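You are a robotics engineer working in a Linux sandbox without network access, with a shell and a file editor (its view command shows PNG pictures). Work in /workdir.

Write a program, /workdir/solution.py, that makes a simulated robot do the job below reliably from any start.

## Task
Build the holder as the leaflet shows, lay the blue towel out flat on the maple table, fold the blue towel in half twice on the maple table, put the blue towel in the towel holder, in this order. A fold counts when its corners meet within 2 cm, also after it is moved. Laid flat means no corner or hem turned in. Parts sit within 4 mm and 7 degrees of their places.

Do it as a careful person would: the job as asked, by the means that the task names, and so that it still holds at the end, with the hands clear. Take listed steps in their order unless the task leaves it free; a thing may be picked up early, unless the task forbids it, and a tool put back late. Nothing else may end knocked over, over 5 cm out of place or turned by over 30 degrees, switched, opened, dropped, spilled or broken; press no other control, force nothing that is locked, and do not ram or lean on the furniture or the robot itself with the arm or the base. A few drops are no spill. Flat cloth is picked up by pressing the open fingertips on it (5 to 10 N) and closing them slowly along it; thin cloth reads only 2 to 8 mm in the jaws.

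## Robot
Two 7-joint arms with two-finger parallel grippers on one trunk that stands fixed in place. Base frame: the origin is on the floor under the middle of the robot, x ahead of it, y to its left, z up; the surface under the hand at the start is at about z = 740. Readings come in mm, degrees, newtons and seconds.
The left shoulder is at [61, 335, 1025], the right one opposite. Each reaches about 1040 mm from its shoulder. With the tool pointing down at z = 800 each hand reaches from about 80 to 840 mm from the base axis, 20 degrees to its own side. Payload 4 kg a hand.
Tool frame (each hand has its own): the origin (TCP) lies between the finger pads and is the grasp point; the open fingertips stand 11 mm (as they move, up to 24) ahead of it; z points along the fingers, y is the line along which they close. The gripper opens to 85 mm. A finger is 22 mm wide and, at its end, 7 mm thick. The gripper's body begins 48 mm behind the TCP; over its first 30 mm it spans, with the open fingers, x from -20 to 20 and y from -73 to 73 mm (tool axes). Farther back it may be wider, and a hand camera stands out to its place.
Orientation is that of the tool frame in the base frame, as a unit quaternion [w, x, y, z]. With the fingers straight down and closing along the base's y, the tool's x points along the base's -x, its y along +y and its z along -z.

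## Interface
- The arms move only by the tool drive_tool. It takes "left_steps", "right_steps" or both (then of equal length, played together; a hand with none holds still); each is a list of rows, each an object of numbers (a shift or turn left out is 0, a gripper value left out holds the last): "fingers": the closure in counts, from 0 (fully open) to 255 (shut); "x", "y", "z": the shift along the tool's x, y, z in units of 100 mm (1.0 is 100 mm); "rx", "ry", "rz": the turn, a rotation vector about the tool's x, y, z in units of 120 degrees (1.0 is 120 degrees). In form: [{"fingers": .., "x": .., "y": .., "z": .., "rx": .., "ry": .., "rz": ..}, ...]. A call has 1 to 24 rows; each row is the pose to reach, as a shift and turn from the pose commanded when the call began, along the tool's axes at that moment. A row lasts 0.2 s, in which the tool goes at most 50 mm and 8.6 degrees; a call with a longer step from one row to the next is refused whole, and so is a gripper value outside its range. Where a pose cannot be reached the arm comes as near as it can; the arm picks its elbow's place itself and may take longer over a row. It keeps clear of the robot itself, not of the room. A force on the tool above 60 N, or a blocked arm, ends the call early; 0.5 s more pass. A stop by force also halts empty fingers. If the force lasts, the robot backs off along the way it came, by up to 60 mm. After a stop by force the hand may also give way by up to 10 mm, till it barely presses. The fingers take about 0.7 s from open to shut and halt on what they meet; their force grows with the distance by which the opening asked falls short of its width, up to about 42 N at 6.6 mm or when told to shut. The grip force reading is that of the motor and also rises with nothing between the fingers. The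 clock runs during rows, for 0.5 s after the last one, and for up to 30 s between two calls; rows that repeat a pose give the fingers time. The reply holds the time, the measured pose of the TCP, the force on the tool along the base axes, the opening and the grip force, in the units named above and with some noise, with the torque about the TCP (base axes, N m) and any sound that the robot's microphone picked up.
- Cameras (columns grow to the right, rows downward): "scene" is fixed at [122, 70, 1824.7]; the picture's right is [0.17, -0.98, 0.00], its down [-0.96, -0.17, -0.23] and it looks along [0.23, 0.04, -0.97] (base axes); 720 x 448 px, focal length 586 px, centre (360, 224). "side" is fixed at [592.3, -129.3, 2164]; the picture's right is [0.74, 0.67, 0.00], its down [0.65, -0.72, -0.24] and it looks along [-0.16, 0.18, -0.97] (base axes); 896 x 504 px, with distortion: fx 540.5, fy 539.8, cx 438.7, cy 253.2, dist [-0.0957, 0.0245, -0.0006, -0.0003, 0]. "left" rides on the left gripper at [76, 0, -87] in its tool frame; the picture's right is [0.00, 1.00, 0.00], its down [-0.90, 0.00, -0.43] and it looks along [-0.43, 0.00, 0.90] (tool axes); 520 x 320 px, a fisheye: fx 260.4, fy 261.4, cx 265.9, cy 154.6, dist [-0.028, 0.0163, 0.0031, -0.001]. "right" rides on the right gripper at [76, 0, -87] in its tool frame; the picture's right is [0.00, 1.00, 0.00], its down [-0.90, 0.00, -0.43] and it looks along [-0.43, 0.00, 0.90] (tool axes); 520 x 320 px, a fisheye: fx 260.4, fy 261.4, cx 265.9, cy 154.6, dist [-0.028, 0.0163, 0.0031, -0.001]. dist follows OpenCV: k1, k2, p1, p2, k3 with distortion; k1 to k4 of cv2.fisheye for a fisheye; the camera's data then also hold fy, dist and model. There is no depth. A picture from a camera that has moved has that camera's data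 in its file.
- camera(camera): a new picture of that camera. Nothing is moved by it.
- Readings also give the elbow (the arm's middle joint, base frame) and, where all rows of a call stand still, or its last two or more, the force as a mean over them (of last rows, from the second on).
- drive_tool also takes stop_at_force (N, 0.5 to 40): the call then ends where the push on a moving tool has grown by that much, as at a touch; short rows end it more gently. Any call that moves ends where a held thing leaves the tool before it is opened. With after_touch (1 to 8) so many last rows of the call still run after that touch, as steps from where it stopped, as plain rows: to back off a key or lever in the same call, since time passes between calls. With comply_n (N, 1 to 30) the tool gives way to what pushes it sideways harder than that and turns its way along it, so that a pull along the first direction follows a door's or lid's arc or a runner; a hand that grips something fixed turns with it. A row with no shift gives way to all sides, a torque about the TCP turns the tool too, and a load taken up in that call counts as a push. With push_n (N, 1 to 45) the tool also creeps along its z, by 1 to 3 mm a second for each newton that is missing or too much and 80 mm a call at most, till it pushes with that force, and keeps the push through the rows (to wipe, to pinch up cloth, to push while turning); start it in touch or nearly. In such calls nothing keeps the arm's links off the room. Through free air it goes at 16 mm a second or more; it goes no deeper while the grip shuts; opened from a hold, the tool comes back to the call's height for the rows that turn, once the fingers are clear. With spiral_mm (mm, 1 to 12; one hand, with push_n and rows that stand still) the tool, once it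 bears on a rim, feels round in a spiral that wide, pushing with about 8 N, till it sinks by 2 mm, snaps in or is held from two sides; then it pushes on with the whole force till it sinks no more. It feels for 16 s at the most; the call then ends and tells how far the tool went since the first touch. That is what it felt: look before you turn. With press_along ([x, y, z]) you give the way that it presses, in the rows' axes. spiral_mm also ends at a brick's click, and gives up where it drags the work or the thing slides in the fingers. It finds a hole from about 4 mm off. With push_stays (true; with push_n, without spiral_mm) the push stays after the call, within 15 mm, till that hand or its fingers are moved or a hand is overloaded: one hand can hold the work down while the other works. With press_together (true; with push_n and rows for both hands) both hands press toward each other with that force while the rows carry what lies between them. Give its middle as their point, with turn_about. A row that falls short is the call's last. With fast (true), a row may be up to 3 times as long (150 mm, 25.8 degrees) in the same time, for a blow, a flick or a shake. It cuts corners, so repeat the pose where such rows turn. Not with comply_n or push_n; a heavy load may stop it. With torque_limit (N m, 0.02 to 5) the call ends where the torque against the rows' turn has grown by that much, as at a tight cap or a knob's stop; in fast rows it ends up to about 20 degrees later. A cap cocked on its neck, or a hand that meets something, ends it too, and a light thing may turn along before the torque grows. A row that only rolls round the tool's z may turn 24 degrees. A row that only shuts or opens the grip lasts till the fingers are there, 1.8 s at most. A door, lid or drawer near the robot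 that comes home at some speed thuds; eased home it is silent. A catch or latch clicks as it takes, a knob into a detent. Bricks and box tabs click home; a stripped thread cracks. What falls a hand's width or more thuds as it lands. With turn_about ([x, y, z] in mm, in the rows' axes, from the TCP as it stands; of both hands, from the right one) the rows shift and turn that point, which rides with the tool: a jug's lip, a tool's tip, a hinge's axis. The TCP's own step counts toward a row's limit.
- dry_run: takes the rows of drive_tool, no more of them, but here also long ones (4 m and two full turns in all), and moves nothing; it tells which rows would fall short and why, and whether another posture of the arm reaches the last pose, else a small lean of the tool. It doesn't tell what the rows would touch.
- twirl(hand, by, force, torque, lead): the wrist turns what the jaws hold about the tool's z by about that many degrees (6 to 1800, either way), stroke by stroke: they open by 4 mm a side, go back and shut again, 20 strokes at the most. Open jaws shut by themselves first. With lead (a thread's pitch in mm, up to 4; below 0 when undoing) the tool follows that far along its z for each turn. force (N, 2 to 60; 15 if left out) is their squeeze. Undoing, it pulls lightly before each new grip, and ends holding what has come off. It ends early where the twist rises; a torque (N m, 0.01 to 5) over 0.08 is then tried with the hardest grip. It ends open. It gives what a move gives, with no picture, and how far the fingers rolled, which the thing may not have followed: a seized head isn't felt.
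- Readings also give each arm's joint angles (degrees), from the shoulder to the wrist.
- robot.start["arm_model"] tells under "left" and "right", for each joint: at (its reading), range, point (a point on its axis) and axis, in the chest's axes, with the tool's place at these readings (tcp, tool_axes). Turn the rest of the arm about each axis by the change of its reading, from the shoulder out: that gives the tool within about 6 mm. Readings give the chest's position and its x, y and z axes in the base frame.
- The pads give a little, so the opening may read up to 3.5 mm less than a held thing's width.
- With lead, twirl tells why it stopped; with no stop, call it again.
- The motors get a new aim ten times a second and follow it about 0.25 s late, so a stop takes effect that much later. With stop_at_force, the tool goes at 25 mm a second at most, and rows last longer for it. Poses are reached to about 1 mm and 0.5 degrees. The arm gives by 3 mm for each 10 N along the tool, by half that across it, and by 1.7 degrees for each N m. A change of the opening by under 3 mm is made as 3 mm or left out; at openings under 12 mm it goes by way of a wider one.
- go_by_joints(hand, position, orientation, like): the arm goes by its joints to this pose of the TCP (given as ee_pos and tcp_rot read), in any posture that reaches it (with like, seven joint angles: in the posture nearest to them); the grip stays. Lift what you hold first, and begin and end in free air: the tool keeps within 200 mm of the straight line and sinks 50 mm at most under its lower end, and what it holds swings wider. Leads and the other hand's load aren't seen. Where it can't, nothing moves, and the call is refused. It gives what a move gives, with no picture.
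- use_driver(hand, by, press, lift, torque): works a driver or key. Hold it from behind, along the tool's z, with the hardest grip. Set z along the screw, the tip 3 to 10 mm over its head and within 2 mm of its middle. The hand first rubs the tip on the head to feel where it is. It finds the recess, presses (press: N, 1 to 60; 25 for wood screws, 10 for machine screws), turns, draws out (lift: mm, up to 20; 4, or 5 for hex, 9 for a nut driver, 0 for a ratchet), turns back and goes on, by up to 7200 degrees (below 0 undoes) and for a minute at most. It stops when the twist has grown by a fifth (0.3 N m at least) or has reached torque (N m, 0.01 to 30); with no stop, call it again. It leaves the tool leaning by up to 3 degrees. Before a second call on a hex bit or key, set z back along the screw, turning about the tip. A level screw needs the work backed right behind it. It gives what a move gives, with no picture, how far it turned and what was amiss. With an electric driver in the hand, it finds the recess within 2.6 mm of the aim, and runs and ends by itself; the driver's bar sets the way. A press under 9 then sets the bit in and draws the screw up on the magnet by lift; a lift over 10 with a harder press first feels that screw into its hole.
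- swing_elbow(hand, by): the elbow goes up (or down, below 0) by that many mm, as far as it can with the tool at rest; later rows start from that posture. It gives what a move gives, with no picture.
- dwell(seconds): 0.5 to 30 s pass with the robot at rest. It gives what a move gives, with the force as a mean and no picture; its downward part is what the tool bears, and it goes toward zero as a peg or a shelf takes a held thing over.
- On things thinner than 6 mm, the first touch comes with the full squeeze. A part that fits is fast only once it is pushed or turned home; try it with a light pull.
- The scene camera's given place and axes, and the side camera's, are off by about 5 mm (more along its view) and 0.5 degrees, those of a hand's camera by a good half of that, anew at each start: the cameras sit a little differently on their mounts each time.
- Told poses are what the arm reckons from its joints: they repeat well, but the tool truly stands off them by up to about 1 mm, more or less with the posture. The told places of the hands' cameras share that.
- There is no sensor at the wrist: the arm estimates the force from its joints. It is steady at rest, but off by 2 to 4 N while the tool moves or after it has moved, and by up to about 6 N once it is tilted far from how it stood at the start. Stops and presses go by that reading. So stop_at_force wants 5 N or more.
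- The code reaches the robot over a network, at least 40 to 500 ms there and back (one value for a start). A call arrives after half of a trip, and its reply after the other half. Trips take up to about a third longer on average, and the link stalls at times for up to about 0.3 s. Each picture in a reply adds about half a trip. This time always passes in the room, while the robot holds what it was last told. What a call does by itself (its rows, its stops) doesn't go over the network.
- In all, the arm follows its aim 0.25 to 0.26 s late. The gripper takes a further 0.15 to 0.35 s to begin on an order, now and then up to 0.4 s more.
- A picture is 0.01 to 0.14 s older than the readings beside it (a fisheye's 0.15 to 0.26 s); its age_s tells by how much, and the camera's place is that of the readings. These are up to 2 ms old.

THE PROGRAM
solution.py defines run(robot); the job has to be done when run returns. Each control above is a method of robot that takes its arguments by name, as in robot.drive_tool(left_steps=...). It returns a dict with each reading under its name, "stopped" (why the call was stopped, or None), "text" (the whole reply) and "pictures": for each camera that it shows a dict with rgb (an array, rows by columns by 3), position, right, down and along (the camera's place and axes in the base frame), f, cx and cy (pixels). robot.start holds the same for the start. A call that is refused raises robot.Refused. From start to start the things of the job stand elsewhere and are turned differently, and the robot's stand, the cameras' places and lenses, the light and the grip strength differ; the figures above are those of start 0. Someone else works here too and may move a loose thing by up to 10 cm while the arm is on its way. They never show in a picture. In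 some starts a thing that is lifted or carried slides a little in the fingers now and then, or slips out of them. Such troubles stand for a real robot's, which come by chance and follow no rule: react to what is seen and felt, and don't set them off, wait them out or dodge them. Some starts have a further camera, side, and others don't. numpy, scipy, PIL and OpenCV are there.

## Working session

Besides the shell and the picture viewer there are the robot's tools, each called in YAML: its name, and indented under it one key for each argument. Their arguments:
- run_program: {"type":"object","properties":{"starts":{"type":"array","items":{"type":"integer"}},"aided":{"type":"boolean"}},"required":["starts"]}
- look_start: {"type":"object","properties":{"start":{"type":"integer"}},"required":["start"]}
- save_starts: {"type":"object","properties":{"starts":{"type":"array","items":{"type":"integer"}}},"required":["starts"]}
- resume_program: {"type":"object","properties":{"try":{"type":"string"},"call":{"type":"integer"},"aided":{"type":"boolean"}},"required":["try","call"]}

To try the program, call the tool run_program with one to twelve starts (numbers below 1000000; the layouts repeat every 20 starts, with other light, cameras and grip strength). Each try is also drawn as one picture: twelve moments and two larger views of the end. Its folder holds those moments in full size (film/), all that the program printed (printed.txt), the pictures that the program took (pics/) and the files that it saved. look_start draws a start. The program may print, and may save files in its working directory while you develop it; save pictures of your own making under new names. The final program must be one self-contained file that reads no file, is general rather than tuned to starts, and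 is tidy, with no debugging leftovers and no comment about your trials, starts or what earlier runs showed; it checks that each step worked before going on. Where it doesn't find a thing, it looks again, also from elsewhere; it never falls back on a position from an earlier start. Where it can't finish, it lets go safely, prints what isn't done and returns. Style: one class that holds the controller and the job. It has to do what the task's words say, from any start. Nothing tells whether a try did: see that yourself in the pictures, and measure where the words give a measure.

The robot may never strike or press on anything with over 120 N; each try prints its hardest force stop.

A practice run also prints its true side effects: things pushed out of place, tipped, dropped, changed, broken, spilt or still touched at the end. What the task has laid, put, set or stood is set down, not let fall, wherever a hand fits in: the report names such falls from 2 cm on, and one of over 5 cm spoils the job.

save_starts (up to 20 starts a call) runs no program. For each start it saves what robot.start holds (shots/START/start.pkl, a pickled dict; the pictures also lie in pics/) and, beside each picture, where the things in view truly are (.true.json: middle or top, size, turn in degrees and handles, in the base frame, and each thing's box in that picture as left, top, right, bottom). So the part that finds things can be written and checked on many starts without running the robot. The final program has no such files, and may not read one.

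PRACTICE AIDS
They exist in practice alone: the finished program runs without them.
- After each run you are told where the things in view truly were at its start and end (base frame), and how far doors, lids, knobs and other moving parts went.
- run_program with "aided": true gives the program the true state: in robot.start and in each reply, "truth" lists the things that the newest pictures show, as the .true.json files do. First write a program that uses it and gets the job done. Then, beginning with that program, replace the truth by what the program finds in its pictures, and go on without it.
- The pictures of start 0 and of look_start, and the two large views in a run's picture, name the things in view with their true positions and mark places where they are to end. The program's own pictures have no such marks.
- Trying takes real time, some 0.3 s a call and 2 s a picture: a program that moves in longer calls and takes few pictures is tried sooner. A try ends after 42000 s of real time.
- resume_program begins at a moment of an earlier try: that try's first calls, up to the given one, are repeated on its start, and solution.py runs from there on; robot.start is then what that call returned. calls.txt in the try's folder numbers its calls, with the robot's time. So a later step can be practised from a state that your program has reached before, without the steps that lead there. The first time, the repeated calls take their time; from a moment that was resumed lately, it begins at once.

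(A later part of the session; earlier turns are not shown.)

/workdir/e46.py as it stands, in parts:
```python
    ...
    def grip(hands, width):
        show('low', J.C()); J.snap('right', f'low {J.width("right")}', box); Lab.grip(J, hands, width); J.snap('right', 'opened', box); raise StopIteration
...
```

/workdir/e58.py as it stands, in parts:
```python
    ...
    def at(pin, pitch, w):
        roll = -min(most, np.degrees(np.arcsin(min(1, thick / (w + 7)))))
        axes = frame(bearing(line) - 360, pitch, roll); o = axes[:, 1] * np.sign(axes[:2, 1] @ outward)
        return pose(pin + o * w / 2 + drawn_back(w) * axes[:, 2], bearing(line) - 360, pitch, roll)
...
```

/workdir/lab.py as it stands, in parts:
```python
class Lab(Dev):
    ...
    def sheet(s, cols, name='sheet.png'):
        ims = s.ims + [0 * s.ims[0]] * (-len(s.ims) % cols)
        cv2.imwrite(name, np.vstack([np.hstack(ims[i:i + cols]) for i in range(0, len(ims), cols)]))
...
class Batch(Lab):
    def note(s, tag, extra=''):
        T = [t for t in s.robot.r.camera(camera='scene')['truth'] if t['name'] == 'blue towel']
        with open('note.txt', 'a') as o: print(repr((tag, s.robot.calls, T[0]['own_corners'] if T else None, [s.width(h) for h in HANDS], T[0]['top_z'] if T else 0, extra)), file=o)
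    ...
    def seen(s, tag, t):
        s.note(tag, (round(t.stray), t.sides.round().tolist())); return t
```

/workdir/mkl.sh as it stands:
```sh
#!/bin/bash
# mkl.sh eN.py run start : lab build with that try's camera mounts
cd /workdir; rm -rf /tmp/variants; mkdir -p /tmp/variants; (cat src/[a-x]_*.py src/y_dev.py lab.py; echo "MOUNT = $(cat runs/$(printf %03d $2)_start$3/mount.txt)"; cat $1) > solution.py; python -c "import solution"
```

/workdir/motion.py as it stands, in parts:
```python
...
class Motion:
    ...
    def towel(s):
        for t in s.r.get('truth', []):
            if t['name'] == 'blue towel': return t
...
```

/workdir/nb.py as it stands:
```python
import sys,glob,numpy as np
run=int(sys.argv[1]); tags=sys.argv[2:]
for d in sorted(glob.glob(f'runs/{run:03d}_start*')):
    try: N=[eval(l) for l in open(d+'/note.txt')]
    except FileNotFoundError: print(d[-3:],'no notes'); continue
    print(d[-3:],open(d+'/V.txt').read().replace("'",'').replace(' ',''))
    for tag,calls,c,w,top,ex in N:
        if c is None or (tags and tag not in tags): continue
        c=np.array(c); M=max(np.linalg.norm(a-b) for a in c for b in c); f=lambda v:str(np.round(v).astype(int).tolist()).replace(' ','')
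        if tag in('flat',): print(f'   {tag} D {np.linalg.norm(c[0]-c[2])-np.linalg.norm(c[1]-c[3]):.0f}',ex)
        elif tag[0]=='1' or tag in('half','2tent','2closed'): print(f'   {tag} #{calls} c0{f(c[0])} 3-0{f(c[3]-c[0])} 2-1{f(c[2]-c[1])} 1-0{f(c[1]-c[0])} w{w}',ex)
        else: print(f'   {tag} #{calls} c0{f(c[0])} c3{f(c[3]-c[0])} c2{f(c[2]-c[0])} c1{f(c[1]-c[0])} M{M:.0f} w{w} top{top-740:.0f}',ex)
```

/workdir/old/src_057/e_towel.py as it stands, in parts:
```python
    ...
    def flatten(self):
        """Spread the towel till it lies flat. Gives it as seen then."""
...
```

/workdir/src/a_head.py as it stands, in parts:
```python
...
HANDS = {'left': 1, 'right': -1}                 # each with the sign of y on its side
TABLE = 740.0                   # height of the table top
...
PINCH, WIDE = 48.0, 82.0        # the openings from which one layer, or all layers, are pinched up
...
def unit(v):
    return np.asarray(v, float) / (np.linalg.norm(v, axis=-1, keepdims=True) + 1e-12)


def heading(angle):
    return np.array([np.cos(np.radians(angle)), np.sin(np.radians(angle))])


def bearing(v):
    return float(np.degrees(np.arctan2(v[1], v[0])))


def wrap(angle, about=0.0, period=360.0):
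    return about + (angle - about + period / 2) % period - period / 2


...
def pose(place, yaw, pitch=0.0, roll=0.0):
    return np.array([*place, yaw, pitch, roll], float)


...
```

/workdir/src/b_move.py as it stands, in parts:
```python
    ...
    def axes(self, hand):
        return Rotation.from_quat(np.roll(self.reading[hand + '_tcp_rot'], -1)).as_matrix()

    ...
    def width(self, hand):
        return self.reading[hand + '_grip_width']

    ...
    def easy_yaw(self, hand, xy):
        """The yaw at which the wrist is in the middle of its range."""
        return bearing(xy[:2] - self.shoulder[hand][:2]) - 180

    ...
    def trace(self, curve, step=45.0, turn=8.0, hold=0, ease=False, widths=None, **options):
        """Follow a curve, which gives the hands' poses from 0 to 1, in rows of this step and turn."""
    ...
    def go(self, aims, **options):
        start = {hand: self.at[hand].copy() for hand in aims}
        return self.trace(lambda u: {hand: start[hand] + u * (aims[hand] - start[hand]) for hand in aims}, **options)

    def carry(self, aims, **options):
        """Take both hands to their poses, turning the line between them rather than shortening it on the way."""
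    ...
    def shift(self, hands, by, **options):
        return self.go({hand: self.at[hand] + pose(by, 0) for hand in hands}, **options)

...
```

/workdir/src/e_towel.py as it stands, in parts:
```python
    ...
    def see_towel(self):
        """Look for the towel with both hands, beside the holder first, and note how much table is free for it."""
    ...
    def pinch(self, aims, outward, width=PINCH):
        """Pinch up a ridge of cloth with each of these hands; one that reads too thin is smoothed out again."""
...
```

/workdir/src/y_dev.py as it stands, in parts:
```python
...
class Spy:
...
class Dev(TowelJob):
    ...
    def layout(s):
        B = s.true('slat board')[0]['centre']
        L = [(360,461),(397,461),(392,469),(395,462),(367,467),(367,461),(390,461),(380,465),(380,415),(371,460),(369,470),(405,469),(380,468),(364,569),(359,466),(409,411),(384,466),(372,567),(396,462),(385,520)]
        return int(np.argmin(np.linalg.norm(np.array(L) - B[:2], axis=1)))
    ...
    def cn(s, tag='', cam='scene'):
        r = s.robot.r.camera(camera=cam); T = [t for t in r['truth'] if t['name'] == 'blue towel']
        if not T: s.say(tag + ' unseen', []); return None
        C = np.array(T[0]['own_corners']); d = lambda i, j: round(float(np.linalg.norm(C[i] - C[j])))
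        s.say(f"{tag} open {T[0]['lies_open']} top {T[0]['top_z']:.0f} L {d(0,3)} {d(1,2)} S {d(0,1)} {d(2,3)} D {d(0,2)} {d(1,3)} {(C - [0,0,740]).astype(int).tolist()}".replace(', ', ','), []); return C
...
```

```bash
cd /workdir; python nb.py 73 half 2hung 2low packet 3touch 3closed 3hung 3over 3low again stowed 2>&1 | cut -c1-150 | head -90
```

```text
220 {pinch:(56,56,14),inset:15,bite:44}
   half #194 c0[540,204,741] 3-0[-5,2,1] 2-1[-5,3,5] 1-0[-274,-5,1] w[85.0, 85.0] (6, [276.0, 196.0, 282.0, 196.0])
   2hung #204 c0[411,206,773] c3[1,-3,9] c2[-22,-2,10] c1[-20,-10,4] M24 w[4.9, 4.9] top177 
   2low #207 c0[487,209,742] c3[-5,-1,2] c2[-21,-2,-1] c1[-3,-11,-1] M21 w[5.2, 3.8] top29 
   packet #217 c0[496,203,742] c3[-5,0,2] c2[-21,0,-1] c1[-4,-10,-1] M21 w[85.0, 85.0] top22 (3, [140.0, 193.0, 142.0, 197.0])
   3touch #223 c0[496,203,742] c3[-5,0,2] c2[-21,0,-1] c1[-4,-10,-1] M21 w[53.2, 52.5] top22 
   3closed #225 c0[511,198,742] c3[-13,2,3] c2[-21,1,-1] c1[-4,-10,-1] M21 w[6.3, 4.9] top29 
   3hung #228 c0[403,208,827] c3[2,5,20] c2[-23,-4,3] c1[-14,-6,4] M32 w[5.2, 4.5] top226 
   3over #229 c0[230,-97,825] c3[-5,0,21] c2[17,-22,2] c1[14,-17,2] M36 w[4.9, 3.8] top223 
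   3low #232 c0[241,-149,762] c3[1,-16,2] c2[9,-4,-2] c1[9,-1,0] M17 w[4.9, 4.9] top45 
   stowed #241 c0[240,-149,762] c3[1,-15,2] c2[10,-4,-2] c1[10,-1,0] M17 w[24.1, 85.0] top40 (6, [148.0, 197.0, 138.0, 210.0])
221 {pinch:(52,52,0),inset:15,bite:44}
   half #191 c0[540,209,741] 3-0[-2,4,1] 2-1[-2,2,6] 1-0[-274,-2,3] w[84.8, 85.1] (5, [277.0, 199.0, 280.0, 197.0])
   2hung #199 c0[409,212,770] c3[1,-1,4] c2[-29,-6,7] c1[-26,-7,4] M31 w[4.8, 3.5] top171 
   2low #202 c0[488,213,743] c3[1,0,2] c2[-15,-4,-2] c1[-6,-7,-2] M17 w[5.1, 3.8] top29 
   packet #212 c0[488,213,743] c3[2,-1,2] c2[-15,-4,-2] c1[-5,-7,-2] M18 w[85.1, 84.8] top18 (3, [139.0, 199.0, 141.0, 199.0])
   3touch #218 c0[488,213,743] c3[1,-1,2] c2[-15,-4,-2] c1[-5,-7,-2] M17 w[53.1, 51.8] top19 
   3closed #220 c0[491,215,743] c3[-1,-2,2] c2[-15,-3,-2] c1[-5,-6,-2] M15 w[12.5, 6.4] top27 
   3hung #223 c0[398,80,778] c3[2,119,66] c2[-26,123,53] c1[-25,23,-7] M136 w[12.2, 4.5] top229 
   3over #224 c0[469,-91,774] c3[-130,42,66] c2[-138,29,53] c1[-28,-11,-10] M152 w[12.5, 3.8] top227 
   3low #227 c0[479,-126,823] c3[-164,18,-61] c2[-159,27,-63] c1[-35,23,-32] M176 w[12.5, 3.8] top88 
   stowed #236 c0[477,-141,822] c3[-163,32,-60] c2[-157,41,-62] c1[-30,38,-16] M177 w[24.3, 85.1] top82 (65, [192.0, 147.0, 203.0, 209.0])
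222 {pinch:(52,64,0),inset:15,bite:44}
   half #195 c0[543,202,741] 3-0[-5,7,1] 2-1[-6,5,5] 1-0[-276,3,0] w[85.1, 84.8] (6, [275.0, 196.0, 283.0, 197.0])
   2hung #203 c0[445,133,741] c3[-21,60,34] c2[-51,67,31] c1[-83,23,0] M90 w[2.9, 3.8] top174 
   2low #206 c0[522,109,750] c3[-37,79,-7] c2[-38,80,-9] c1[-69,26,-9] M89 w[2.9, 3.8] top47 
   packet #216 c0[524,108,745] c3[-39,81,-2] c2[-40,82,-4] c1[-71,27,-4] M91 w[85.1, 85.1] top48 (59, [140.0, 185.0, 199.0, 201.0])
   3touch #222 c0[523,108,745] c3[-37,80,-1] c2[-39,82,-4] c1[-70,27,-4] M91 w[52.5, 52.5] top49 
   3closed #224 c0[523,113,744] c3[-35,78,0] c2[-38,86,-3] c1[-71,21,-3] M94 w[9.3, 9.0] top47 
   3hung #227 c0[378,78,757] c3[40,98,95] c2[13,129,73] c1[-18,35,13] M149 w[9.0, 4.8] top229 
   3over #228 c0[403,-82,756] c3[-112,32,79] c2[-129,25,76] c1[-31,-15,10] M152 w[2.9, 3.8] top229 
   3low #231 c0[401,-89,835] c3[-118,-20,-72] c2[-135,-19,-75] c1[-14,23,-40] M156 w[2.9, 4.5] top95 
   stowed #240 c0[400,-135,834] c3[-118,27,-72] c2[-135,27,-74] c1[-15,53,-2] M156 w[23.7, 85.1] top94 (69, [198.0, 141.0, 215.0, 221.0])
223 {pinch:(56,56,14),inset:36,bite:44}
   half #281 c0[541,193,741] 3-0[-2,6,0] 2-1[-2,6,6] 1-0[-274,0,1] w[85.0, 85.0] (6, [280.0, 197.0, 282.0, 197.0])
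   2hung #291 c0[407,191,771] c3[-1,5,9] c2[-20,10,14] c1[-15,-1,4] M26 w[4.3, 5.1] top177 
   2low #294 c0[489,193,742] c3[-2,3,1] c2[-19,8,-1] c1[-3,-5,-1] M21 w[4.3, 4.3] top32 
   packet #304 c0[494,190,742] c3[-2,3,1] c2[-19,9,-1] c1[-4,-5,-1] M21 w[85.0, 85.0] top27 (7, [140.0, 200.0, 139.0, 199.0])
   3touch #310 c0[494,190,742] c3[-3,3,0] c2[-19,9,-1] c1[-4,-5,-1] M21 w[53.0, 52.3] top26 
   3closed #312 c0[506,183,742] c3[-51,5,3] c2[-18,9,-1] c1[-4,-5,-1] M51 w[8.2, 4.3] top36 
   3hung #315 c0[403,189,830] c3[33,-9,57] c2[-14,11,4] c1[-8,7,4] M74 w[5.9, 3.9] top231 
   3over #316 c0[305,-56,820] c3[15,33,58] c2[-9,-17,7] c1[-3,-11,2] M75 w[5.1, 3.9] top223 
   3low #319 c0[284,-105,763] c3[-15,-41,1] c2[-5,-9,-3] c1[2,-3,-3] M44 w[5.5, 4.3] top50 
   stowed #328 c0[289,-100,763] c3[-17,-37,0] c2[-6,-9,-3] c1[1,-3,-3] M41 w[23.8, 84.6] top48 (17, [195.0, 139.0, 200.0, 150.0])
224 no notes
225 {pinch:(52,64,0),inset:36,bite:44}
   half #192 c0[542,190,741] 3-0[-5,5,1] 2-1[-7,7,6] 1-0[-274,-3,0] w[85.3, 85.3] (7, [275.0, 196.0, 283.0, 195.0])
   2hung #200 c0[454,86,741] c3[-42,85,32] c2[-70,96,33] c1[-87,46,0] M123 w[2.4, 4.1] top180 
   2low #203 c0[524,68,741] c3[-40,103,4] c2[-50,114,0] c1[-72,58,0] M124 w[2.8, 4.3] top53 
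   packet #213 c0[525,68,743] c3[-52,97,3] c2[-51,114,-2] c1[-73,58,-2] M125 w[85.3, 85.3] top46 (67, [152.0, 201.0, 211.0, 194.0])
   3touch #219 c0[525,68,743] c3[-53,96,3] c2[-51,113,-2] c1[-73,58,-2] M124 w[52.4, 52.4] top47 
   3closed #221 c0[527,65,743] c3[-49,97,1] c2[-48,114,-2] c1[-70,59,-2] M124 w[4.3, 6.9] top45 
   3hung #224 c0[403,15,762] c3[7,147,86] c2[-23,155,47] c1[-66,47,-4] M170 w[2.4, 3.2] top238 
   3over #225 c0[392,-34,761] c3[-127,-82,88] c2[-148,-91,49] c1[-33,-74,-10] M181 w[2.4, 3.2] top236 
   3low #228 c0[401,-82,780] c3[-142,-99,-17] c2[-158,-89,-20] c1[-78,-26,10] M182 w[2.4, 3.2] top83 
   stowed #237 c0[399,-78,782] c3[-142,-101,-20] c2[-157,-93,-22] c1[-76,-25,14] M184 w[24.4, 85.3] top81 (34, [182.0, 196.0, 198.0, 207.0])
226 {pinch:(56,56,14),inset:15,bite:54}
   half #191 c0[542,226,741] 3-0[-6,5,0] 2-1[-4,4,3] 1-0[-276,-1,1] w[84.9, 84.9] (5, [276.0, 198.0, 281.0, 197.0])
   2hung #201 c0[409,228,772] c3[2,0,11] c2[-17,0,9] c1[-15,-6,2] M20 w[5.5, 3.7] top176 
   2low #204 c0[486,232,741] c3[-5,-1,3] c2[-20,0,0] c1[-4,-9,0] M20 w[4.8, 3.9] top28 
   packet #214 c0[491,229,741] c3[-5,-1,3] c2[-20,0,0] c1[-5,-8,0] M20 w[85.1, 85.1] top19 (3, [138.0, 196.0, 140.0, 198.0])
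   3touch #220 c0[491,229,741] c3[-5,-1,3] c2[-20,0,0] c1[-5,-8,0] M20 w[62.8, 62.3] top19 
   3closed #222 c0[492,233,742] c3[-6,-2,2] c2[-21,0,-1] c1[-5,-8,-1] M21 w[3.9, 6.0] top36 
   3hung #225 c0[427,220,836] c3[5,5,25] c2[-29,-3,-19] c1[-22,0,0] M56 w[3.9, 6.0] top228 
   3over #226 c0[238,-109,831] c3[-18,17,30] c2[7,-12,-15] c1[0,-7,2] M59 w[3.9, 4.4] top226 
   3low #229 c0[252,-159,766] c3[-2,-17,-3] c2[0,8,5] c1[1,-2,-2] M26 w[3.9, 4.8] top57 
   stowed #238 c0[254,-155,767] c3[-2,-14,-3] c2[1,5,4] c1[1,-4,-3] M20 w[23.9, 84.9] top55 (6, [151.0, 193.0, 130.0, 203.0])
227 {pinch:(52,52,0),inset:15,bite:54}
   half #191 c0[546,186,741] 3-0[-6,6,1] 2-1[-7,6,8] 1-0[-275,0,0] w[85.2, 85.2] (8, [274.0, 194.0, 285.0, 199.0])
   2hung #199 c0[443,132,741] c3[-22,50,34] c2[-61,58,37] c1[-87,-5,0] M92 w[2.4, 4.0] top172 
   2low #202 c0[541,96,741] c3[-54,89,1] c2[-66,97,0] c1[-95,17,0] M117 w[2.4, 4.4] top37 
   packet #212 c0[542,97,741] c3[-56,89,2] c2[-68,96,0] c1[-96,16,0] M118 w[85.2, 85.2] top36 (70, [146.0, 206.0, 209.0, 203.0])
   3touch #218 c0[542,97,741] c3[-56,87,2] c2[-68,96,0] c1[-96,16,0] M118 w[62.4, 62.4] top34 
   3closed #220 c0[547,96,741] c3[-60,88,3] c2[-72,97,0] c1[-100,17,0] M121 w[8.8, 7.2] top36 
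   3hung #223 c0[433,59,794] c3[-18,116,58] c2[-34,130,57] c1[-20,36,-6] M146 w[8.4, 6.4] top230 
   3over #224 c0[362,-39,791] c3[-119,-22,57] c2[-131,-39,58] c1[-34,-24,-7] M148 w[7.2, 6.4] top226 
   3low #227 c0[385,-126,816] c3[-148,-4,-55] c2[-154,-8,-56] c1[-48,-1,-12] M164 w[7.2, 6.4] top76 
   stowed #236 c0[400,-119,807] c3[-151,-10,-47] c2[-161,-16,-47] c1[-52,-6,-6] M168 w[24.0, 85.2] top67 (40, [192.0, 163.0, 204.0, 179.0])
228 {pinch:(52,64,0),inset:15,bite:54}
   half #210 c0[544,153,741] 3-0[-8,4,2] 2-1[-1,3,9] 1-0[-275,-1,6] w[85.1, 85.1] (5, [276.0, 196.0, 281.0, 199.0])
   2hung #218 c0[415,146,768] c3[0,-1,9] c2[-27,5,12] c1[-22,3,7] M30 w[3.6, 3.6] top178 
   2low #221 c0[487,146,743] c3[-5,-1,2] c2[-16,5,-2] c1[-8,3,-2] M17 w[4.0, 3.6] top31 
   packet #231 c0[496,144,743] c3[-6,0,3] c2[-16,5,-2] c1[-8,3,-2] M17 w[85.1, 84.8] top16 (6, [137.0, 202.0, 141.0, 192.0])
   3touch #237 c0[496,144,743] c3[-6,0,3] c2[-16,5,-2] c1[-8,3,-2] M17 w[62.7, 62.0] top16 
   3closed #239 c0[507,136,744] c3[-16,5,2] c2[-16,7,-3] c1[-8,3,-3] M18 w[7.3, 5.0] top40 
   3hung #242 c0[427,142,832] c3[-2,2,21] c2[-35,5,-12] c1[-23,4,2] M47 w[5.9, 4.3] top232 
   3over #243 c0[304,-90,828] c3[-7,-2,20] c2[-8,-27,-12] c1[-4,-17,2] M41 w[5.6, 4.3] top230 
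   3low #246 c0[290,-150,765] c3[-10,-16,1] c2[-6,6,-5] c1[-3,-4,-3] M23 w[5.0, 5.3] top62 
   stowed #255 c0[290,-150,764] c3[-8,-14,2] c2[-6,6,-4] c1[-3,-4,-2] M21 w[24.1, 85.1] top45 (13, [187.0, 147.0, 222.0, 156.0])
229 no notes
```

```bash
cd /workdir; grep -n "def snap" -A22 lab.py | head -50; grep -n "^class Lab" -A6 lab.py; python nb.py 76 2tent 2closed 2hung packet | cut -c1-170
```

```text
3:    def snap(s, hand, tag, box=(130, 390, 120, 320)):
4-        c = s.robot.r.camera(camera=hand)['pictures'][hand]['rgb'][box[2]:box[3], box[0]:box[1]]
5-        im = cv2.resize(np.ascontiguousarray(c[..., ::-1]), None, fx=1.25, fy=1.25, interpolation=cv2.INTER_CUBIC)
6-        cv2.putText(im, tag, (3, 14), 0, 0.5, (0, 0, 255), 1, cv2.LINE_AA); s.ims.append(im)
7-    def sheet(s, cols, name='sheet.png'):
8-        ims = s.ims + [0 * s.ims[0]] * (-len(s.ims) % cols)
9-        cv2.imwrite(name, np.vstack([np.hstack(ims[i:i + cols]) for i in range(0, len(ims), cols)]))
10-    def aimj(s, hand, edge, out, gap, width, roll=0, yaw=None, pitch=None):
11-        """gap: how far the outer finger's inner face stands outside the edge"""
12-        xy = edge + (gap - width / 2) * out
13-        yaw = wrap(bearing(out) + 90, s.easy_yaw(hand, xy), 180) if yaw is None else yaw
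14-        aim = s.footing(hand, xy, yaw)
15-        if pitch is not None: aim[4] = pitch; aim[2] = TABLE + 11 * abs(np.sin(np.radians(pitch)))
16-        aim[5] = -roll * out @ heading(aim[3] + 90)
17-        return aim
18-    def truetowel(s):
19-        """towel of the last look"""
20-        return s.see_towel()
21-    def geom(s, towel, toward, end, spots, splay):
22-        corners = np.roll(towel.corners, int(abs(unit(towel.corners[1] - towel.corners[0]) @ toward) < 0.7), 0)
23-        right, left = sorted(((corners[0] + corners[1]) / 2, (corners[2] + corners[3]) / 2), key=sum)
24-        length = (corners[1] - corners[0] + corners[2] - corners[3]) / 2
25-        line = unit(unit(left - right) + heading(wrap(bearing(length) + 90, bearing(left - right), 180)))
1:class Lab(Dev):
2-    ims = []
3-    def snap(s, hand, tag, box=(130, 390, 120, 320)):
4-        c = s.robot.r.camera(camera=hand)['pictures'][hand]['rgb'][box[2]:box[3], box[0]:box[1]]
5-        im = cv2.resize(np.ascontiguousarray(c[..., ::-1]), None, fx=1.25, fy=1.25, interpolation=cv2.INTER_CUBIC)
6-        cv2.putText(im, tag, (3, 14), 0, 0.5, (0, 0, 255), 1, cv2.LINE_AA); s.ims.append(im)
7-    def sheet(s, cols, name='sheet.png'):
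240 ({bite:36,thick:4.5,push:7,most:15,pitches:(0,18)},{w:56,ease:7})
   2tent #108 c0[524,201,741] 3-0[-7,5,2] 2-1[-8,3,2] 1-0[-231,1,0] w[15.2, 15.2] 
   2closed #110 c0[524,201,741] 3-0[-9,6,2] 2-1[-8,2,2] 1-0[-232,1,0] w[12.0, 6.8] 
   2hung #113 c0[425,127,741] c3[-12,78,53] c2[-39,74,41] c1[-63,-7,0] M112 w[12.0, 6.1] top179 
   packet #126 c0[534,97,741] c3[-60,108,1] c2[-55,101,0] c1[-76,7,0] M124 w[85.1, 85.1] top39 (68, [150.0, 201.0, 205.0, 201.0])
241 ({bite:50,thick:4.5,push:7,most:15,pitches:(-3,8)},{w:60,ease:7})
   2tent #108 c0[520,210,741] 3-0[-7,3,1] 2-1[-4,3,10] 1-0[-229,-1,1] w[14.7, 14.7] 
   2closed #110 c0[521,203,741] 3-0[-9,5,1] 2-1[-4,2,9] 1-0[-234,4,2] w[12.5, 6.4] 
   2hung #113 c0[428,142,741] c3[-12,67,51] c2[-41,69,40] c1[-78,-16,0] M118 w[12.5, 6.1] top174 
   packet #126 c0[546,100,741] c3[-70,104,2] c2[-69,104,0] c1[-88,19,0] M125 w[85.1, 85.1] top35 (75, [158.0, 193.0, 223.0, 204.0])
242 ({bite:64,thick:4.5,push:7,most:15,pitches:(0,18)},{w:56,ease:4})
   2tent #108 c0[523,204,742] 3-0[-8,3,1] 2-1[-5,3,3] 1-0[-235,-2,-1] w[14.8, 15.2] 
   2closed #110 c0[523,196,741] 3-0[-12,-1,2] 2-1[-5,3,3] 1-0[-236,4,0] w[8.0, 4.4] 
   2hung #113 c0[398,193,771] c3[3,1,14] c2[-15,8,10] c1[-15,4,5] M20 w[4.4, 4.4] top177 
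   packet #126 c0[493,190,744] c3[-9,1,2] c2[-19,15,-3] c1[-5,4,-2] M24 w[85.2, 85.2] top22 (11, [141.0, 206.0, 148.0, 196.0])
243 ({bite:36,thick:7,push:7,most:15,pitches:(-3,8)},{w:60,ease:4})
   2tent #108 c0[521,198,741] 3-0[-10,3,1] 2-1[-5,1,6] 1-0[-231,-3,1] w[14.8, 14.0] 
   2closed #110 c0[522,191,741] 3-0[-10,5,1] 2-1[-4,0,6] 1-0[-233,4,1] w[12.5, 5.6] 
   2hung #113 c0[461,119,741] c3[-57,76,49] c2[-84,75,37] c1[-78,-1,0] M119 w[12.5, 5.6] top174 
   packet #126 c0[550,85,741] c3[-76,108,2] c2[-71,109,0] c1[-83,-7,0] M132 w[85.3, 85.3] top35 (74, [160.0, 190.0, 226.0, 206.0])
244 ({bite:50,thick:7,push:7,most:15,pitches:(0,18)},{w:56,ease:7})
   2tent #106 c0[524,210,742] 3-0[-10,4,0] 2-1[-7,2,7] 1-0[-233,0,-1] w[15.3, 14.7] 
   2closed #108 c0[520,204,741] 3-0[-19,4,0] 2-1[-4,4,8] 1-0[-232,3,0] w[4.5, 6.3] 
   2hung #111 c0[414,207,771] c3[-3,3,21] c2[-27,4,13] c1[-20,-4,4] M30 w[3.9, 6.0] top178 
   packet #124 c0[493,209,743] c3[-10,-4,2] c2[-20,4,-2] c1[-7,-7,-2] M20 w[85.2, 85.2] top26 (5, [137.0, 195.0, 145.0, 199.0])
245 ({bite:64,thick:7,push:7,most:15,pitches:(-3,8)},{w:60,ease:7})
   2tent #106 c0[520,192,741] 3-0[-9,3,1] 2-1[-4,3,6] 1-0[-230,-2,2] w[15.1, 14.8] 
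   2closed #108 c0[521,187,741] 3-0[-11,4,1] 2-1[-5,3,6] 1-0[-235,1,2] w[12.4, 6.5] 
   2hung #111 c0[441,114,741] c3[-28,72,52] c2[-63,79,39] c1[-79,-7,0] M108 w[12.4, 6.0] top179 
   packet #124 c0[543,79,742] c3[-75,108,1] c2[-68,105,-1] c1[-87,4,-1] M131 w[85.2, 84.8] top32 (73, [161.0, 205.0, 222.0, 204.0])
246 ({bite:36,thick:4.5,push:12,most:15,pitches:(0,18)},{w:56,ease:4})
   2tent #106 c0[521,229,741] 3-0[-11,6,0] 2-1[-8,3,7] 1-0[-233,-3,1] w[14.8, 14.4] 
   2closed #108 c0[521,230,741] 3-0[-13,8,0] 2-1[-7,2,7] 1-0[-234,-4,1] w[11.2, 3.6] 
   2hung #111 c0[434,169,741] c3[-32,63,52] c2[-53,59,39] c1[-60,-17,0] M99 w[11.2, 3.6] top175 
   packet #124 c0[545,134,741] c3[-74,103,0] c2[-65,89,0] c1[-89,-8,0] M127 w[84.8, 84.8] top35 (72, [205.0, 155.0, 204.0, 210.0])
247 ({bite:50,thick:4.5,push:12,most:15,pitches:(-3,8)},{w:60,ease:4})
   2tent #120 c0[522,187,741] 3-0[-12,5,1] 2-1[-7,1,3] 1-0[-231,0,2] w[14.8, 14.8] 
   2closed #122 c0[522,185,741] 3-0[-12,5,1] 2-1[-8,0,5] 1-0[-233,2,2] w[12.9, 9.5] 
   2hung #125 c0[475,89,741] c3[-72,101,51] c2[-94,99,35] c1[-122,15,2] M141 w[12.9, 9.5] top171 
   packet #138 c0[526,81,741] c3[-62,107,18] c2[-64,103,0] c1[-131,-24,0] M149 w[85.1, 85.1] top41 (66, [146.0, 219.0, 202.0, 206.0])
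248 ({bite:64,thick:4.5,push:12,most:15,pitches:(0,18)},{w:56,ease:7})
   2tent #108 c0[521,156,741] 3-0[-7,3,2] 2-1[-5,6,3] 1-0[-232,-3,0] w[15.1, 14.3] 
   2closed #110 c0[524,146,741] 3-0[-10,4,2] 2-1[-5,5,5] 1-0[-236,6,0] w[13.2, 4.3] 
   2hung #113 c0[456,76,741] c3[-52,73,52] c2[-67,75,36] c1[-67,-6,0] M107 w[13.2, 4.3] top177 
   packet #126 c0[528,57,741] c3[-55,90,5] c2[-51,89,4] c1[-62,-10,0] M106 w[85.3, 85.3] top34 (67, [149.0, 189.0, 204.0, 204.0])
249 ({bite:36,thick:7,push:12,most:15,pitches:(-3,8)},{w:60,ease:7})
   2tent #108 c0[524,194,741] 3-0[-11,3,1] 2-1[-7,2,5] 1-0[-231,-2,2] w[14.7, 14.7] 
   2closed #110 c0[525,185,741] 3-0[-13,6,1] 2-1[-8,2,5] 1-0[-235,6,2] w[12.0, 4.0] 
   2hung #113 c0[450,113,741] c3[-45,76,51] c2[-69,76,39] c1[-61,4,0] M110 w[12.0, 4.0] top176 
   packet #126 c0[533,96,741] c3[-59,91,2] c2[-60,95,0] c1[-61,-3,0] M112 w[85.1, 85.1] top36 (70, [148.0, 195.0, 206.0, 201.0])
250 ({bite:50,thick:7,push:12,most:15,pitches:(0,18)},{w:56,ease:4})
   2tent #108 c0[526,168,741] 3-0[-11,4,1] 2-1[-8,5,5] 1-0[-235,0,1] w[14.0, 14.3] 
   2closed #110 c0[523,163,741] 3-0[-19,5,1] 2-1[-7,6,5] 1-0[-233,4,1] w[4.4, 6.0] 
   2hung #113 c0[422,162,773] c3[-3,3,19] c2[-29,10,7] c1[-26,1,4] M31 w[4.4, 4.4] top178 
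   packet #126 c0[494,156,744] c3[-18,6,0] c2[-20,13,-3] c1[-9,-1,-3] M24 w[85.3, 85.3] top32 (9, [137.0, 194.0, 147.0, 197.0])
251 ({bite:64,thick:7,push:12,most:15,pitches:(-3,8)},{w:60,ease:4})
   2tent #108 c0[522,174,741] 3-0[-9,3,2] 2-1[0,7,8] 1-0[-234,-3,2] w[13.3, 13.7] 
   2closed #110 c0[522,168,741] 3-0[-15,7,2] 2-1[0,7,7] 1-0[-236,2,2] w[4.2, 4.6] 
   2hung #113 c0[399,165,768] c3[2,10,22] c2[-24,9,12] c1[-17,1,6] M28 w[4.2, 4.6] top172 
   packet #126 c0[494,165,741] c3[-17,9,4] c2[-20,12,0] c1[-7,2,0] M23 w[85.1, 85.1] top28 (11, [141.0, 196.0, 151.0, 196.0])
```

```bash
cd /workdir; python nb.py 76 flat 1touch 1closed 1hung 1low half 2touch 2tent| cut -c1-120 | head -63; cat runs/076_start240/note.txt | head -3; ls runs/076_start240 | head -40
```

```text
240 ({bite:36,thick:4.5,push:7,most:15,pitches:(0,18)},{w:56,ease:7})
   flat D 7 (9, [270.0, 391.0, 277.0, 392.0])
   1touch #87 c0[530,-32,741] 3-0[6,392,0] 2-1[3,391,0] 1-0[-269,8,0] w[48.5, 48.1] 
   1closed #89 c0[531,-11,741] 3-0[4,355,0] 2-1[2,353,0] 1-0[-273,8,0] w[2.9, 2.9] 
   1hung #92 c0[534,168,770] 3-0[-6,2,-1] 2-1[-11,0,2] 1-0[-268,12,0] w[2.9, 2.9] 
   1low #95 c0[545,199,741] 3-0[-6,6,1] 2-1[-8,3,1] 1-0[-274,2,0] w[2.9, 2.9] 
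   half #103 c0[545,199,741] 3-0[-6,6,1] 2-1[-8,3,2] 1-0[-274,2,0] w[85.1, 85.1] (9, [274.0, 196.0, 291.0, 197.0])
   2touch #106 c0[545,199,741] c3[-6,6,1] c2[-282,5,2] c1[-274,2,0] M282 w[56.8, 56.4] top14 
   2tent #108 c0[524,201,741] 3-0[-7,5,2] 2-1[-8,3,2] 1-0[-231,1,0] w[15.2, 15.2] 
241 ({bite:50,thick:4.5,push:7,most:15,pitches:(-3,8)},{w:60,ease:7})
   flat D 6 (9, [270.0, 392.0, 277.0, 392.0])
   1touch #87 c0[526,-34,741] 3-0[2,391,0] 2-1[6,389,11] 1-0[-269,7,0] w[48.3, 48.3] 
   1closed #89 c0[527,-15,741] 3-0[5,353,0] 2-1[10,352,12] 1-0[-273,9,0] w[2.6, 2.9] 
   1hung #92 c0[530,162,769] 3-0[-6,2,0] 2-1[-4,10,2] 1-0[-269,14,1] w[2.6, 2.9] 
   1low #95 c0[540,210,741] 3-0[-3,4,1] 2-1[-4,5,9] 1-0[-272,-2,1] w[2.6, 2.9] 
   half #103 c0[540,210,741] 3-0[-4,4,0] 2-1[-3,4,11] 1-0[-272,-2,1] w[84.8, 84.8] (4, [275.0, 197.0, 281.0, 197.0])
   2touch #106 c0[540,210,741] c3[-4,4,0] c2[-276,2,12] c1[-272,-2,2] M276 w[60.2, 60.2] top13 
   2tent #108 c0[520,210,741] 3-0[-7,3,1] 2-1[-4,3,10] 1-0[-229,-1,1] w[14.7, 14.7] 
242 ({bite:64,thick:4.5,push:7,most:15,pitches:(0,18)},{w:56,ease:4})
   flat D 7 (7, [271.0, 393.0, 275.0, 391.0])
   1touch #87 c0[530,-40,741] 3-0[4,389,0] 2-1[6,389,1] 1-0[-270,8,0] w[48.4, 48.4] 
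   1closed #89 c0[532,-21,741] 3-0[5,351,0] 2-1[5,351,1] 1-0[-273,10,0] w[2.8, 5.6] 
   1hung #92 c0[535,154,769] 3-0[-9,2,2] 2-1[-9,4,3] 1-0[-269,20,1] w[2.8, 2.4] 
   1low #95 c0[541,203,742] 3-0[-6,3,0] 2-1[-6,4,2] 1-0[-274,-3,-1] w[2.8, 2.4] 
   half #103 c0[542,202,742] 3-0[-7,4,0] 2-1[-6,3,3] 1-0[-275,-1,-1] w[84.8, 85.2] (7, [278.0, 195.0, 283.0, 197.0])
   2touch #106 c0[542,202,742] c3[-7,4,0] c2[-281,2,2] c1[-275,-1,-1] M281 w[56.0, 56.4] top13 
   2tent #108 c0[523,204,742] 3-0[-8,3,1] 2-1[-5,3,3] 1-0[-235,-2,-1] w[14.8, 15.2] 
243 ({bite:36,thick:7,push:7,most:15,pitches:(-3,8)},{w:60,ease:4})
   flat D 5 (9, [271.0, 390.0, 274.0, 392.0])
   1touch #87 c0[531,-34,741] 3-0[5,393,0] 2-1[9,388,8] 1-0[-268,10,0] w[48.4, 48.4] 
   1closed #89 c0[533,-15,741] 3-0[5,356,0] 2-1[9,351,8] 1-0[-274,12,0] w[4.3, 4.8] 
   1hung #92 c0[536,160,768] 3-0[-9,2,1] 2-1[-5,13,4] 1-0[-270,19,3] w[2.4, 2.4] 
   1low #95 c0[542,197,741] 3-0[-8,5,0] 2-1[-5,1,6] 1-0[-274,-2,1] w[2.4, 2.4] 
   half #103 c0[542,197,741] 3-0[-8,5,0] 2-1[-5,1,7] 1-0[-274,-2,1] w[85.3, 85.3] (7, [199.0, 280.0, 196.0, 283.0])
   2touch #106 c0[542,197,741] c3[-8,5,0] c2[-279,0,8] c1[-274,-2,1] M279 w[60.8, 60.3] top14 
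   2tent #108 c0[521,198,741] 3-0[-10,3,1] 2-1[-5,1,6] 1-0[-231,-3,1] w[14.8, 14.0] 
244 ({bite:50,thick:7,push:7,most:15,pitches:(0,18)},{w:56,ease:7})
   flat D 8 (7, [270.0, 391.0, 275.0, 392.0])
   1touch #85 c0[529,-25,741] 3-0[5,390,0] 2-1[7,386,7] 1-0[-271,11,0] w[48.3, 48.3] 
   1closed #87 c0[531,-6,741] 3-0[6,352,0] 2-1[8,351,8] 1-0[-274,12,0] w[2.7, 2.7] 
   1hung #90 c0[533,167,769] 3-0[-8,3,0] 2-1[-9,10,1] 1-0[-267,18,3] w[2.7, 2.7] 
   1low #93 c0[542,208,742] 3-0[-8,6,-1] 2-1[-9,3,7] 1-0[-274,-1,-1] w[2.7, 2.7] 
   half #101 c0[543,207,742] 3-0[-9,6,-1] 2-1[-9,3,8] 1-0[-274,0,-1] w[84.9, 85.2] (8, [273.0, 198.0, 283.0, 198.0])
   2touch #104 c0[543,207,742] c3[-9,6,-1] c2[-283,3,7] c1[-274,0,-1] M283 w[56.1, 56.4] top13 
   2tent #106 c0[524,210,742] 3-0[-10,4,0] 2-1[-7,2,7] 1-0[-233,0,-1] w[15.3, 14.7] 
245 ({bite:64,thick:7,push:7,most:15,pitches:(-3,8)},{w:60,ease:7})
   flat D 6 (8, [272.0, 387.0, 275.0, 395.0])
   1touch #85 c0[529,-38,741] 3-0[4,387,0] 2-1[7,390,7] 1-0[-269,6,0] w[48.4, 48.4] 
   1closed #87 c0[530,-20,741] 3-0[7,353,0] 2-1[8,352,7] 1-0[-273,11,0] w[5.2, 3.1] 
   1hung #90 c0[535,157,770] 3-0[-7,2,-1] 2-1[-5,7,0] 1-0[-268,16,0] w[2.4, 2.9] 
   1low #93 c0[540,190,741] 3-0[-6,5,0] 2-1[-5,4,5] 1-0[-273,1,2] w[2.4, 2.9] 
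   half #101 c0[540,190,741] 3-0[-6,5,0] 2-1[-5,4,5] 1-0[-273,0,2] w[85.2, 85.2] (6, [280.0, 196.0, 280.0, 197.0])
   2touch #104 c0[540,190,741] c3[-6,5,0] c2[-278,4,7] c1[-273,0,2] M278 w[60.8, 60.4] top13 
   2tent #106 c0[520,192,741] 3-0[-9,3,1] 2-1[-4,3,6] 1-0[-230,-2,2] w[15.1, 14.8] 
246 ({bite:36,thick:4.5,push:12,most:15,pitches:(0,18)},{w:56,ease:4})
   flat D 8 (7, [271.0, 383.0, 276.0, 393.0])
   1touch #85 c0[530,-16,741] 3-0[1,384,0] 2-1[2,388,7] 1-0[-268,4,0] w[48.4, 48.0] 
   1closed #87 c0[528,2,741] 3-0[4,355,0] 2-1[4,351,7] 1-0[-272,9,0] w[2.8, 2.8] 
   1hung #90 c0[534,177,769] 3-0[-9,2,-1] 2-1[-9,8,5] 1-0[-269,12,-2] w[2.8, 2.8] 
   1low #93 c0[542,225,741] 3-0[-9,9,0] 2-1[-9,4,7] 1-0[-273,0,1] w[2.8, 2.8] 
   half #101 c0[542,225,741] 3-0[-9,9,0] 2-1[-9,4,7] 1-0[-273,0,1] w[85.2, 85.2] (8, [276.0, 195.0, 284.0, 197.0])
   2touch #104 c0[542,225,741] c3[-9,9,0] c2[-282,4,8] c1[-273,0,1] M282 w[56.4, 56.4] top14 
   2tent #106 c0[521,229,741] 3-0[-11,6,0] 2-1[-8,3,7] 1-0[-233,-3,1] w[14.8, 14.4] 
('flat', 84, [[530.0, -32.0, 741.0], [261.0, -24.0, 741.0], [264.0, 367.0, 741.0], [536.0, 360.0, 741.0]], [85.1, 84.7], 749.0, (9, [270.0, 391.0, 277.0, 392.0]))
('1touch', 87, [[530.0, -32.0, 741.0], [261.0, -24.0, 741.0], [264.0, 367.0, 741.0], [536.0, 360.0, 741.0]], [48.5, 48.1], 749.0, '')
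('1closed', 89, [[531.0, -11.0, 741.0], [258.0, -3.0, 741.0], [260.0, 350.0, 741.0], [535.0, 344.0, 741.0]], [2.9, 2.9], 757.0, '')
V.txt
calls.txt
film
film.png
log.txt
mount.txt
note.txt
p001_right_findbase.pkl
p002_right_findbase.pkl
p003_right_calibrate.pkl
p004_right_calibrate.pkl
p005_right_calibrate.pkl
p006_right_calibrate.pkl
p007_left_findbase.pkl
p008_left_calibrate.pkl
p009_left_calibrate.pkl
p010_left_calibrate.pkl
p011_left_calibrate.pkl
p012_left_seetowel.pkl
p013_right_seetowel.pkl
p014_left_seetowel.pkl
p015_right_seetowel.pkl
p016_left_seetowel.pkl
p017_right_seetowel.pkl
p018_left_seetowel.pkl
p019_right_seetowel.pkl
p020_left_seetowel.pkl
p021_right_seetowel.pkl
pics
printed.txt
say.txt
solution.py
```

```bash
cd /workdir; cat > e59.py <<'EOF'
def grips(towel, toward, shift, insets, pitches, twist=0, yaws=None):
    corners = np.roll(towel.corners, int(abs(unit(towel.corners[1] - towel.corners[0]) @ toward) < 0.7), 0)
    right, left = sorted(((corners[0] + corners[1]) / 2, (corners[2] + corners[3]) / 2), key=sum)
    length = (corners[1] - corners[0] + corners[2] - corners[3]) / 2
    line = unit(unit(left - right) + heading(wrap(bearing(length) + 90, bearing(left - right), 180)))
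    middle = (left + right) / 2 - shift * toward
    spans = (towel.outline - middle)[abs((towel.outline - middle) @ unit(length)) < 35] @ line
    aims, offs = {}, {}
    for (hand, side), inset, pitch, yaw in zip(HANDS.items(), insets, pitches, yaws):
        offs[hand] = np.mean(spans[side * spans > 0]) - side * inset
        aims[hand] = pose([*(middle + offs[hand] * line), TABLE + 11 * abs(np.sin(np.radians(pitch)))], wrap(bearing(line), yaw, 180) + twist, pitch)
    return aims, offs, np.linalg.norm(length)
def ends_at(xy, line, offs, yaws, pitches):
    return {h: pose([*(xy + offs[h] * np.array(line)), TABLE + 11 * abs(np.sin(np.radians(p)))], y, p) for h, y, p in zip(HANDS, yaws, pitches)}
def lay2(J, ends, toward, drop, brush, low, roll, tag, stops=(0,)):
    toward = np.array(toward)
    def curve(high, above=0):
        back = drop * high + brush * (0.2 * high + 0.8 * high ** 3)
        return {h: e + pose([*(-back * toward), drop * high + low * (1 - high) + above], 0, 0, -roll * toward @ heading(e[3] + 90)) for h, e in ends.items()}
    if max(J.at[h][2] for h in HANDS) < TABLE + 60:
        J.go({h: pose(J.at[h][:3] + [*(-0.8 * drop * J.last), drop + 20], *J.at[h][3:]) for h in HANDS}, step=22, ease=True)
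    J.last = toward
    ok = J.carry(curve(1, 25), step=22, ease=True, hold=3); J.note(J.stage + tag + 'top', ok)
    J.go(curve(1), step=16)
    a = 1
    for b in stops:
        ok = J.trace(lambda u: curve(a + u * (b - a)), step=20 if len(stops) == 1 else 14, ease=True); a = b
        J.note(f'{J.stage}{tag}{b}', ok)
def release(J, toward, sweep, roll):
    J.grip(HANDS, 24)
    if roll: J.go({h: J.at[h] + pose(-45 * J.axes(h)[:, 2], 0) for h in HANDS}, step=12)
    elif sweep:
        J.shift(HANDS, [0, 0, 10], step=10); J.shift(HANDS, [*(sweep * np.array(toward)), 10], step=10)
    J.shift(HANDS, [0, 0, 70], step=20); J.cn('free')
def regrip(J, t, toward, D, W=48):
    toward = np.array(toward); turn = wrap(bearing(toward) - 180)
    line0 = heading(turn + 90)
    C = sorted(t.corners, key=lambda c: c @ toward)
    far, near = (sorted(p, key=lambda c: c @ line0) for p in (C[:2], C[2:]))
    line = unit(unit(near[1] - near[0]) + unit(far[1] - far[0])); out = heading(bearing(line) + 90)
    middle = (near[0] + near[1]) / 2; middle = middle + out * (((far[0] + far[1]) / 2 - middle) @ out + D + W / 2)
    half = np.linalg.norm(near[1] - near[0]) / 2
    offs = {'left': half - 20, 'right': -half + 18}; P = (-6, 6)
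    aims = {h: pose([*(middle + offs[h] * line), TABLE + 1], wrap(bearing(line), turn - 270), p, -2) for h, p in zip(HANDS, P)}
    J.GAP = 0
    J.pinch(aims, dict.fromkeys(HANDS, out), W)
    J.shift(HANDS, [0, 0, D + 10], step=20); J.cn('hung')
    return offs
def run(robot):
    J = Batch(Spy(robot)); k = J.layout() % 12; J.snaps = {'2': ('tent', 'closed', 'free'), '3': ('touch', 'closed', 'hung'), '4': ('closed',)}
    V = dict(twist=(0, 5, 10)[k % 3], W=(56, 50)[k // 3 % 2], turned=k // 6, D=(104, 112)[k % 2], roll1=(0, 30)[k % 4 // 2])
    open('V.txt', 'w').write(repr(V))
    try:
        t = J.seen('flat', J.flatten())
        J.stage = '1'; toward = np.array([0, -1])
        Y = (-180, -360) if 0 else (wrap(180, J.easy_yaw('left', t.middle + [120, 0])), wrap(0, J.easy_yaw('right', t.middle - [120, 0])))
        aims, offs, L = grips(t, toward, 1, (13.5, 13.5), (0, 0), V['twist'], Y)
        drop = (L - PINCH) / 2
        J.pinch(aims, dict.fromkeys(aims, (0, 0)), PINCH)
        J.go({h: J.at[h] + pose([0, 0, drop], -V['twist']) for h in HANDS}, step=20); J.cn('hung')
        lay2(J, ends_at(np.array([400, J.lane[0] + 95]), [1, 0], offs, Y, (0, 0)), toward, drop + 15, 55, 10 if V['roll1'] else 8, V['roll1'], 'lay')
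        release(J, toward, 0, V['roll1'])
        t = J.seen('half', J.see_towel())
        J.stage = '2'; J.GAP = 14; P = (-6, 6)
        aims, offs, L = grips(t, np.array([-1, 0]), 0, (16, 15), P, 0, (-270, -270))
        drop = (L - V['W']) / 2
        J.pinch(aims, dict.fromkeys(aims, (0, 0)), V['W'])
        J.shift(HANDS, [0, 0, drop], step=20); J.cn('hung')
        if max(map(J.width, HANDS)) > 9 or min(map(J.width, HANDS)) < 3.1: print('BAD', [J.width(h) for h in HANDS])
        y = t.middle[1]
        def straight(offs, x=365): return ends_at(np.array([x, y]), [0, 1], offs, (-270, -270), P)
        def turned(offs): return ends_at(np.array([385, J.lane[0] + 120]), [-1, 0], offs, (-180, -180), P)
        A = lambda: lay2(J, straight(offs), [-1, 0], drop + 15, 55, 8, 0, 'A', (0.7, 0.45, 0.25, 0.12, 0))
        B = lambda: lay2(J, straight(offs, 390), [-1, 0], drop + 15, 35, 8, 20, 'B')
        C = lambda: lay2(J, turned(offs), [0, -1], drop + 15, 55, 14, 45, 'C')
        for f in (A, B, C) if V['turned'] else (C, B, A): f()
        toward = [0, -1] if V['turned'] else [-1, 0]
        release(J, toward, 0, 45 * V['turned'])
        t = J.seen('packet', J.see_towel())
        for J.stage, D in (('3', V['D']), ('4', 216 - V['D'])):
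            if t.stray > 25: break
            offs = regrip(J, t, toward, D)
            lay2(J, straight(offs), [-1, 0], D + 20, 45, 8, 0, 'A')
            toward = [-1, 0]
            release(J, toward, 30, 0)
            t = J.seen('again', J.see_towel())
    except (RuntimeError, InterruptedError, robot.Refused) as e: print('FAILED', repr(e))
    finally:
        if J.ims: J.sheet(8)
    if k == 0: raise SystemError
EOF
./mkl.sh e59.py 58 153; python mock.py 4 8 5 7; cat /tmp/mock/note.txt | tail -22 | cut -c1-20 | tr '\n' ' '; python - <<'EOF'
import numpy as np
EOF
grep -n "def fold" -A16 src/e_towel.py | head -3
```

```text
4 t 223 calls 101 pics 72
8 t 223 calls 102 pics 73    MOCK lean right 0 [ 307. -313.  924.] 84    MOCK lean right 1 [ 331. -317.  946.] 91
5 t 222 calls 100 pics 72
7 t 222 calls 103 pics 73    MOCK reach right -179 270 [ 276. -176.  921.]    MOCK reach right -179 270 [ 276. -176.  921.]    MOCK lean right -1 [ 291. -271.  924.] 85    MOCK lean right 1 [ 316. -270.  938.] 92
('2A0.12', 64, [[458 ('2A0', 65, [[458.0, ('2Btop', 67, [[458. ('2B0', 69, [[458.0, ('2Ctop', 71, [[458. ('2C0', 73, [[458.0, ('2free', 76, [[458. ('packet', 82, [[458 ('3touch', 85, [[458 ('3closed', 87, [[45 ('3hung', 90, [[458. ('3Atop', 91, [[458. ('3A0', 93, [[458.0, ('3free', 97, [[458. ('again', 103, [[458 ('4touch', 106, [[45 ('4closed', 108, [[4 ('4hung', 111, [[458 ('4Atop', 112, [[458 ('4A0', 114, [[458.0 ('4free', 118, [[458 ('again', 124, [[458 177:    def fold(self, towel, toward, end, widths, shift, insets, splay, sweep):
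178-        """Pinch the line across the towel's middle at both its ends, lift it and lay the towel down doubled."""
179-        corners = np.roll(towel.corners, int(abs(unit(towel.corners[1] - towel.corners[0]) @ toward) < 0.7), 0)
```

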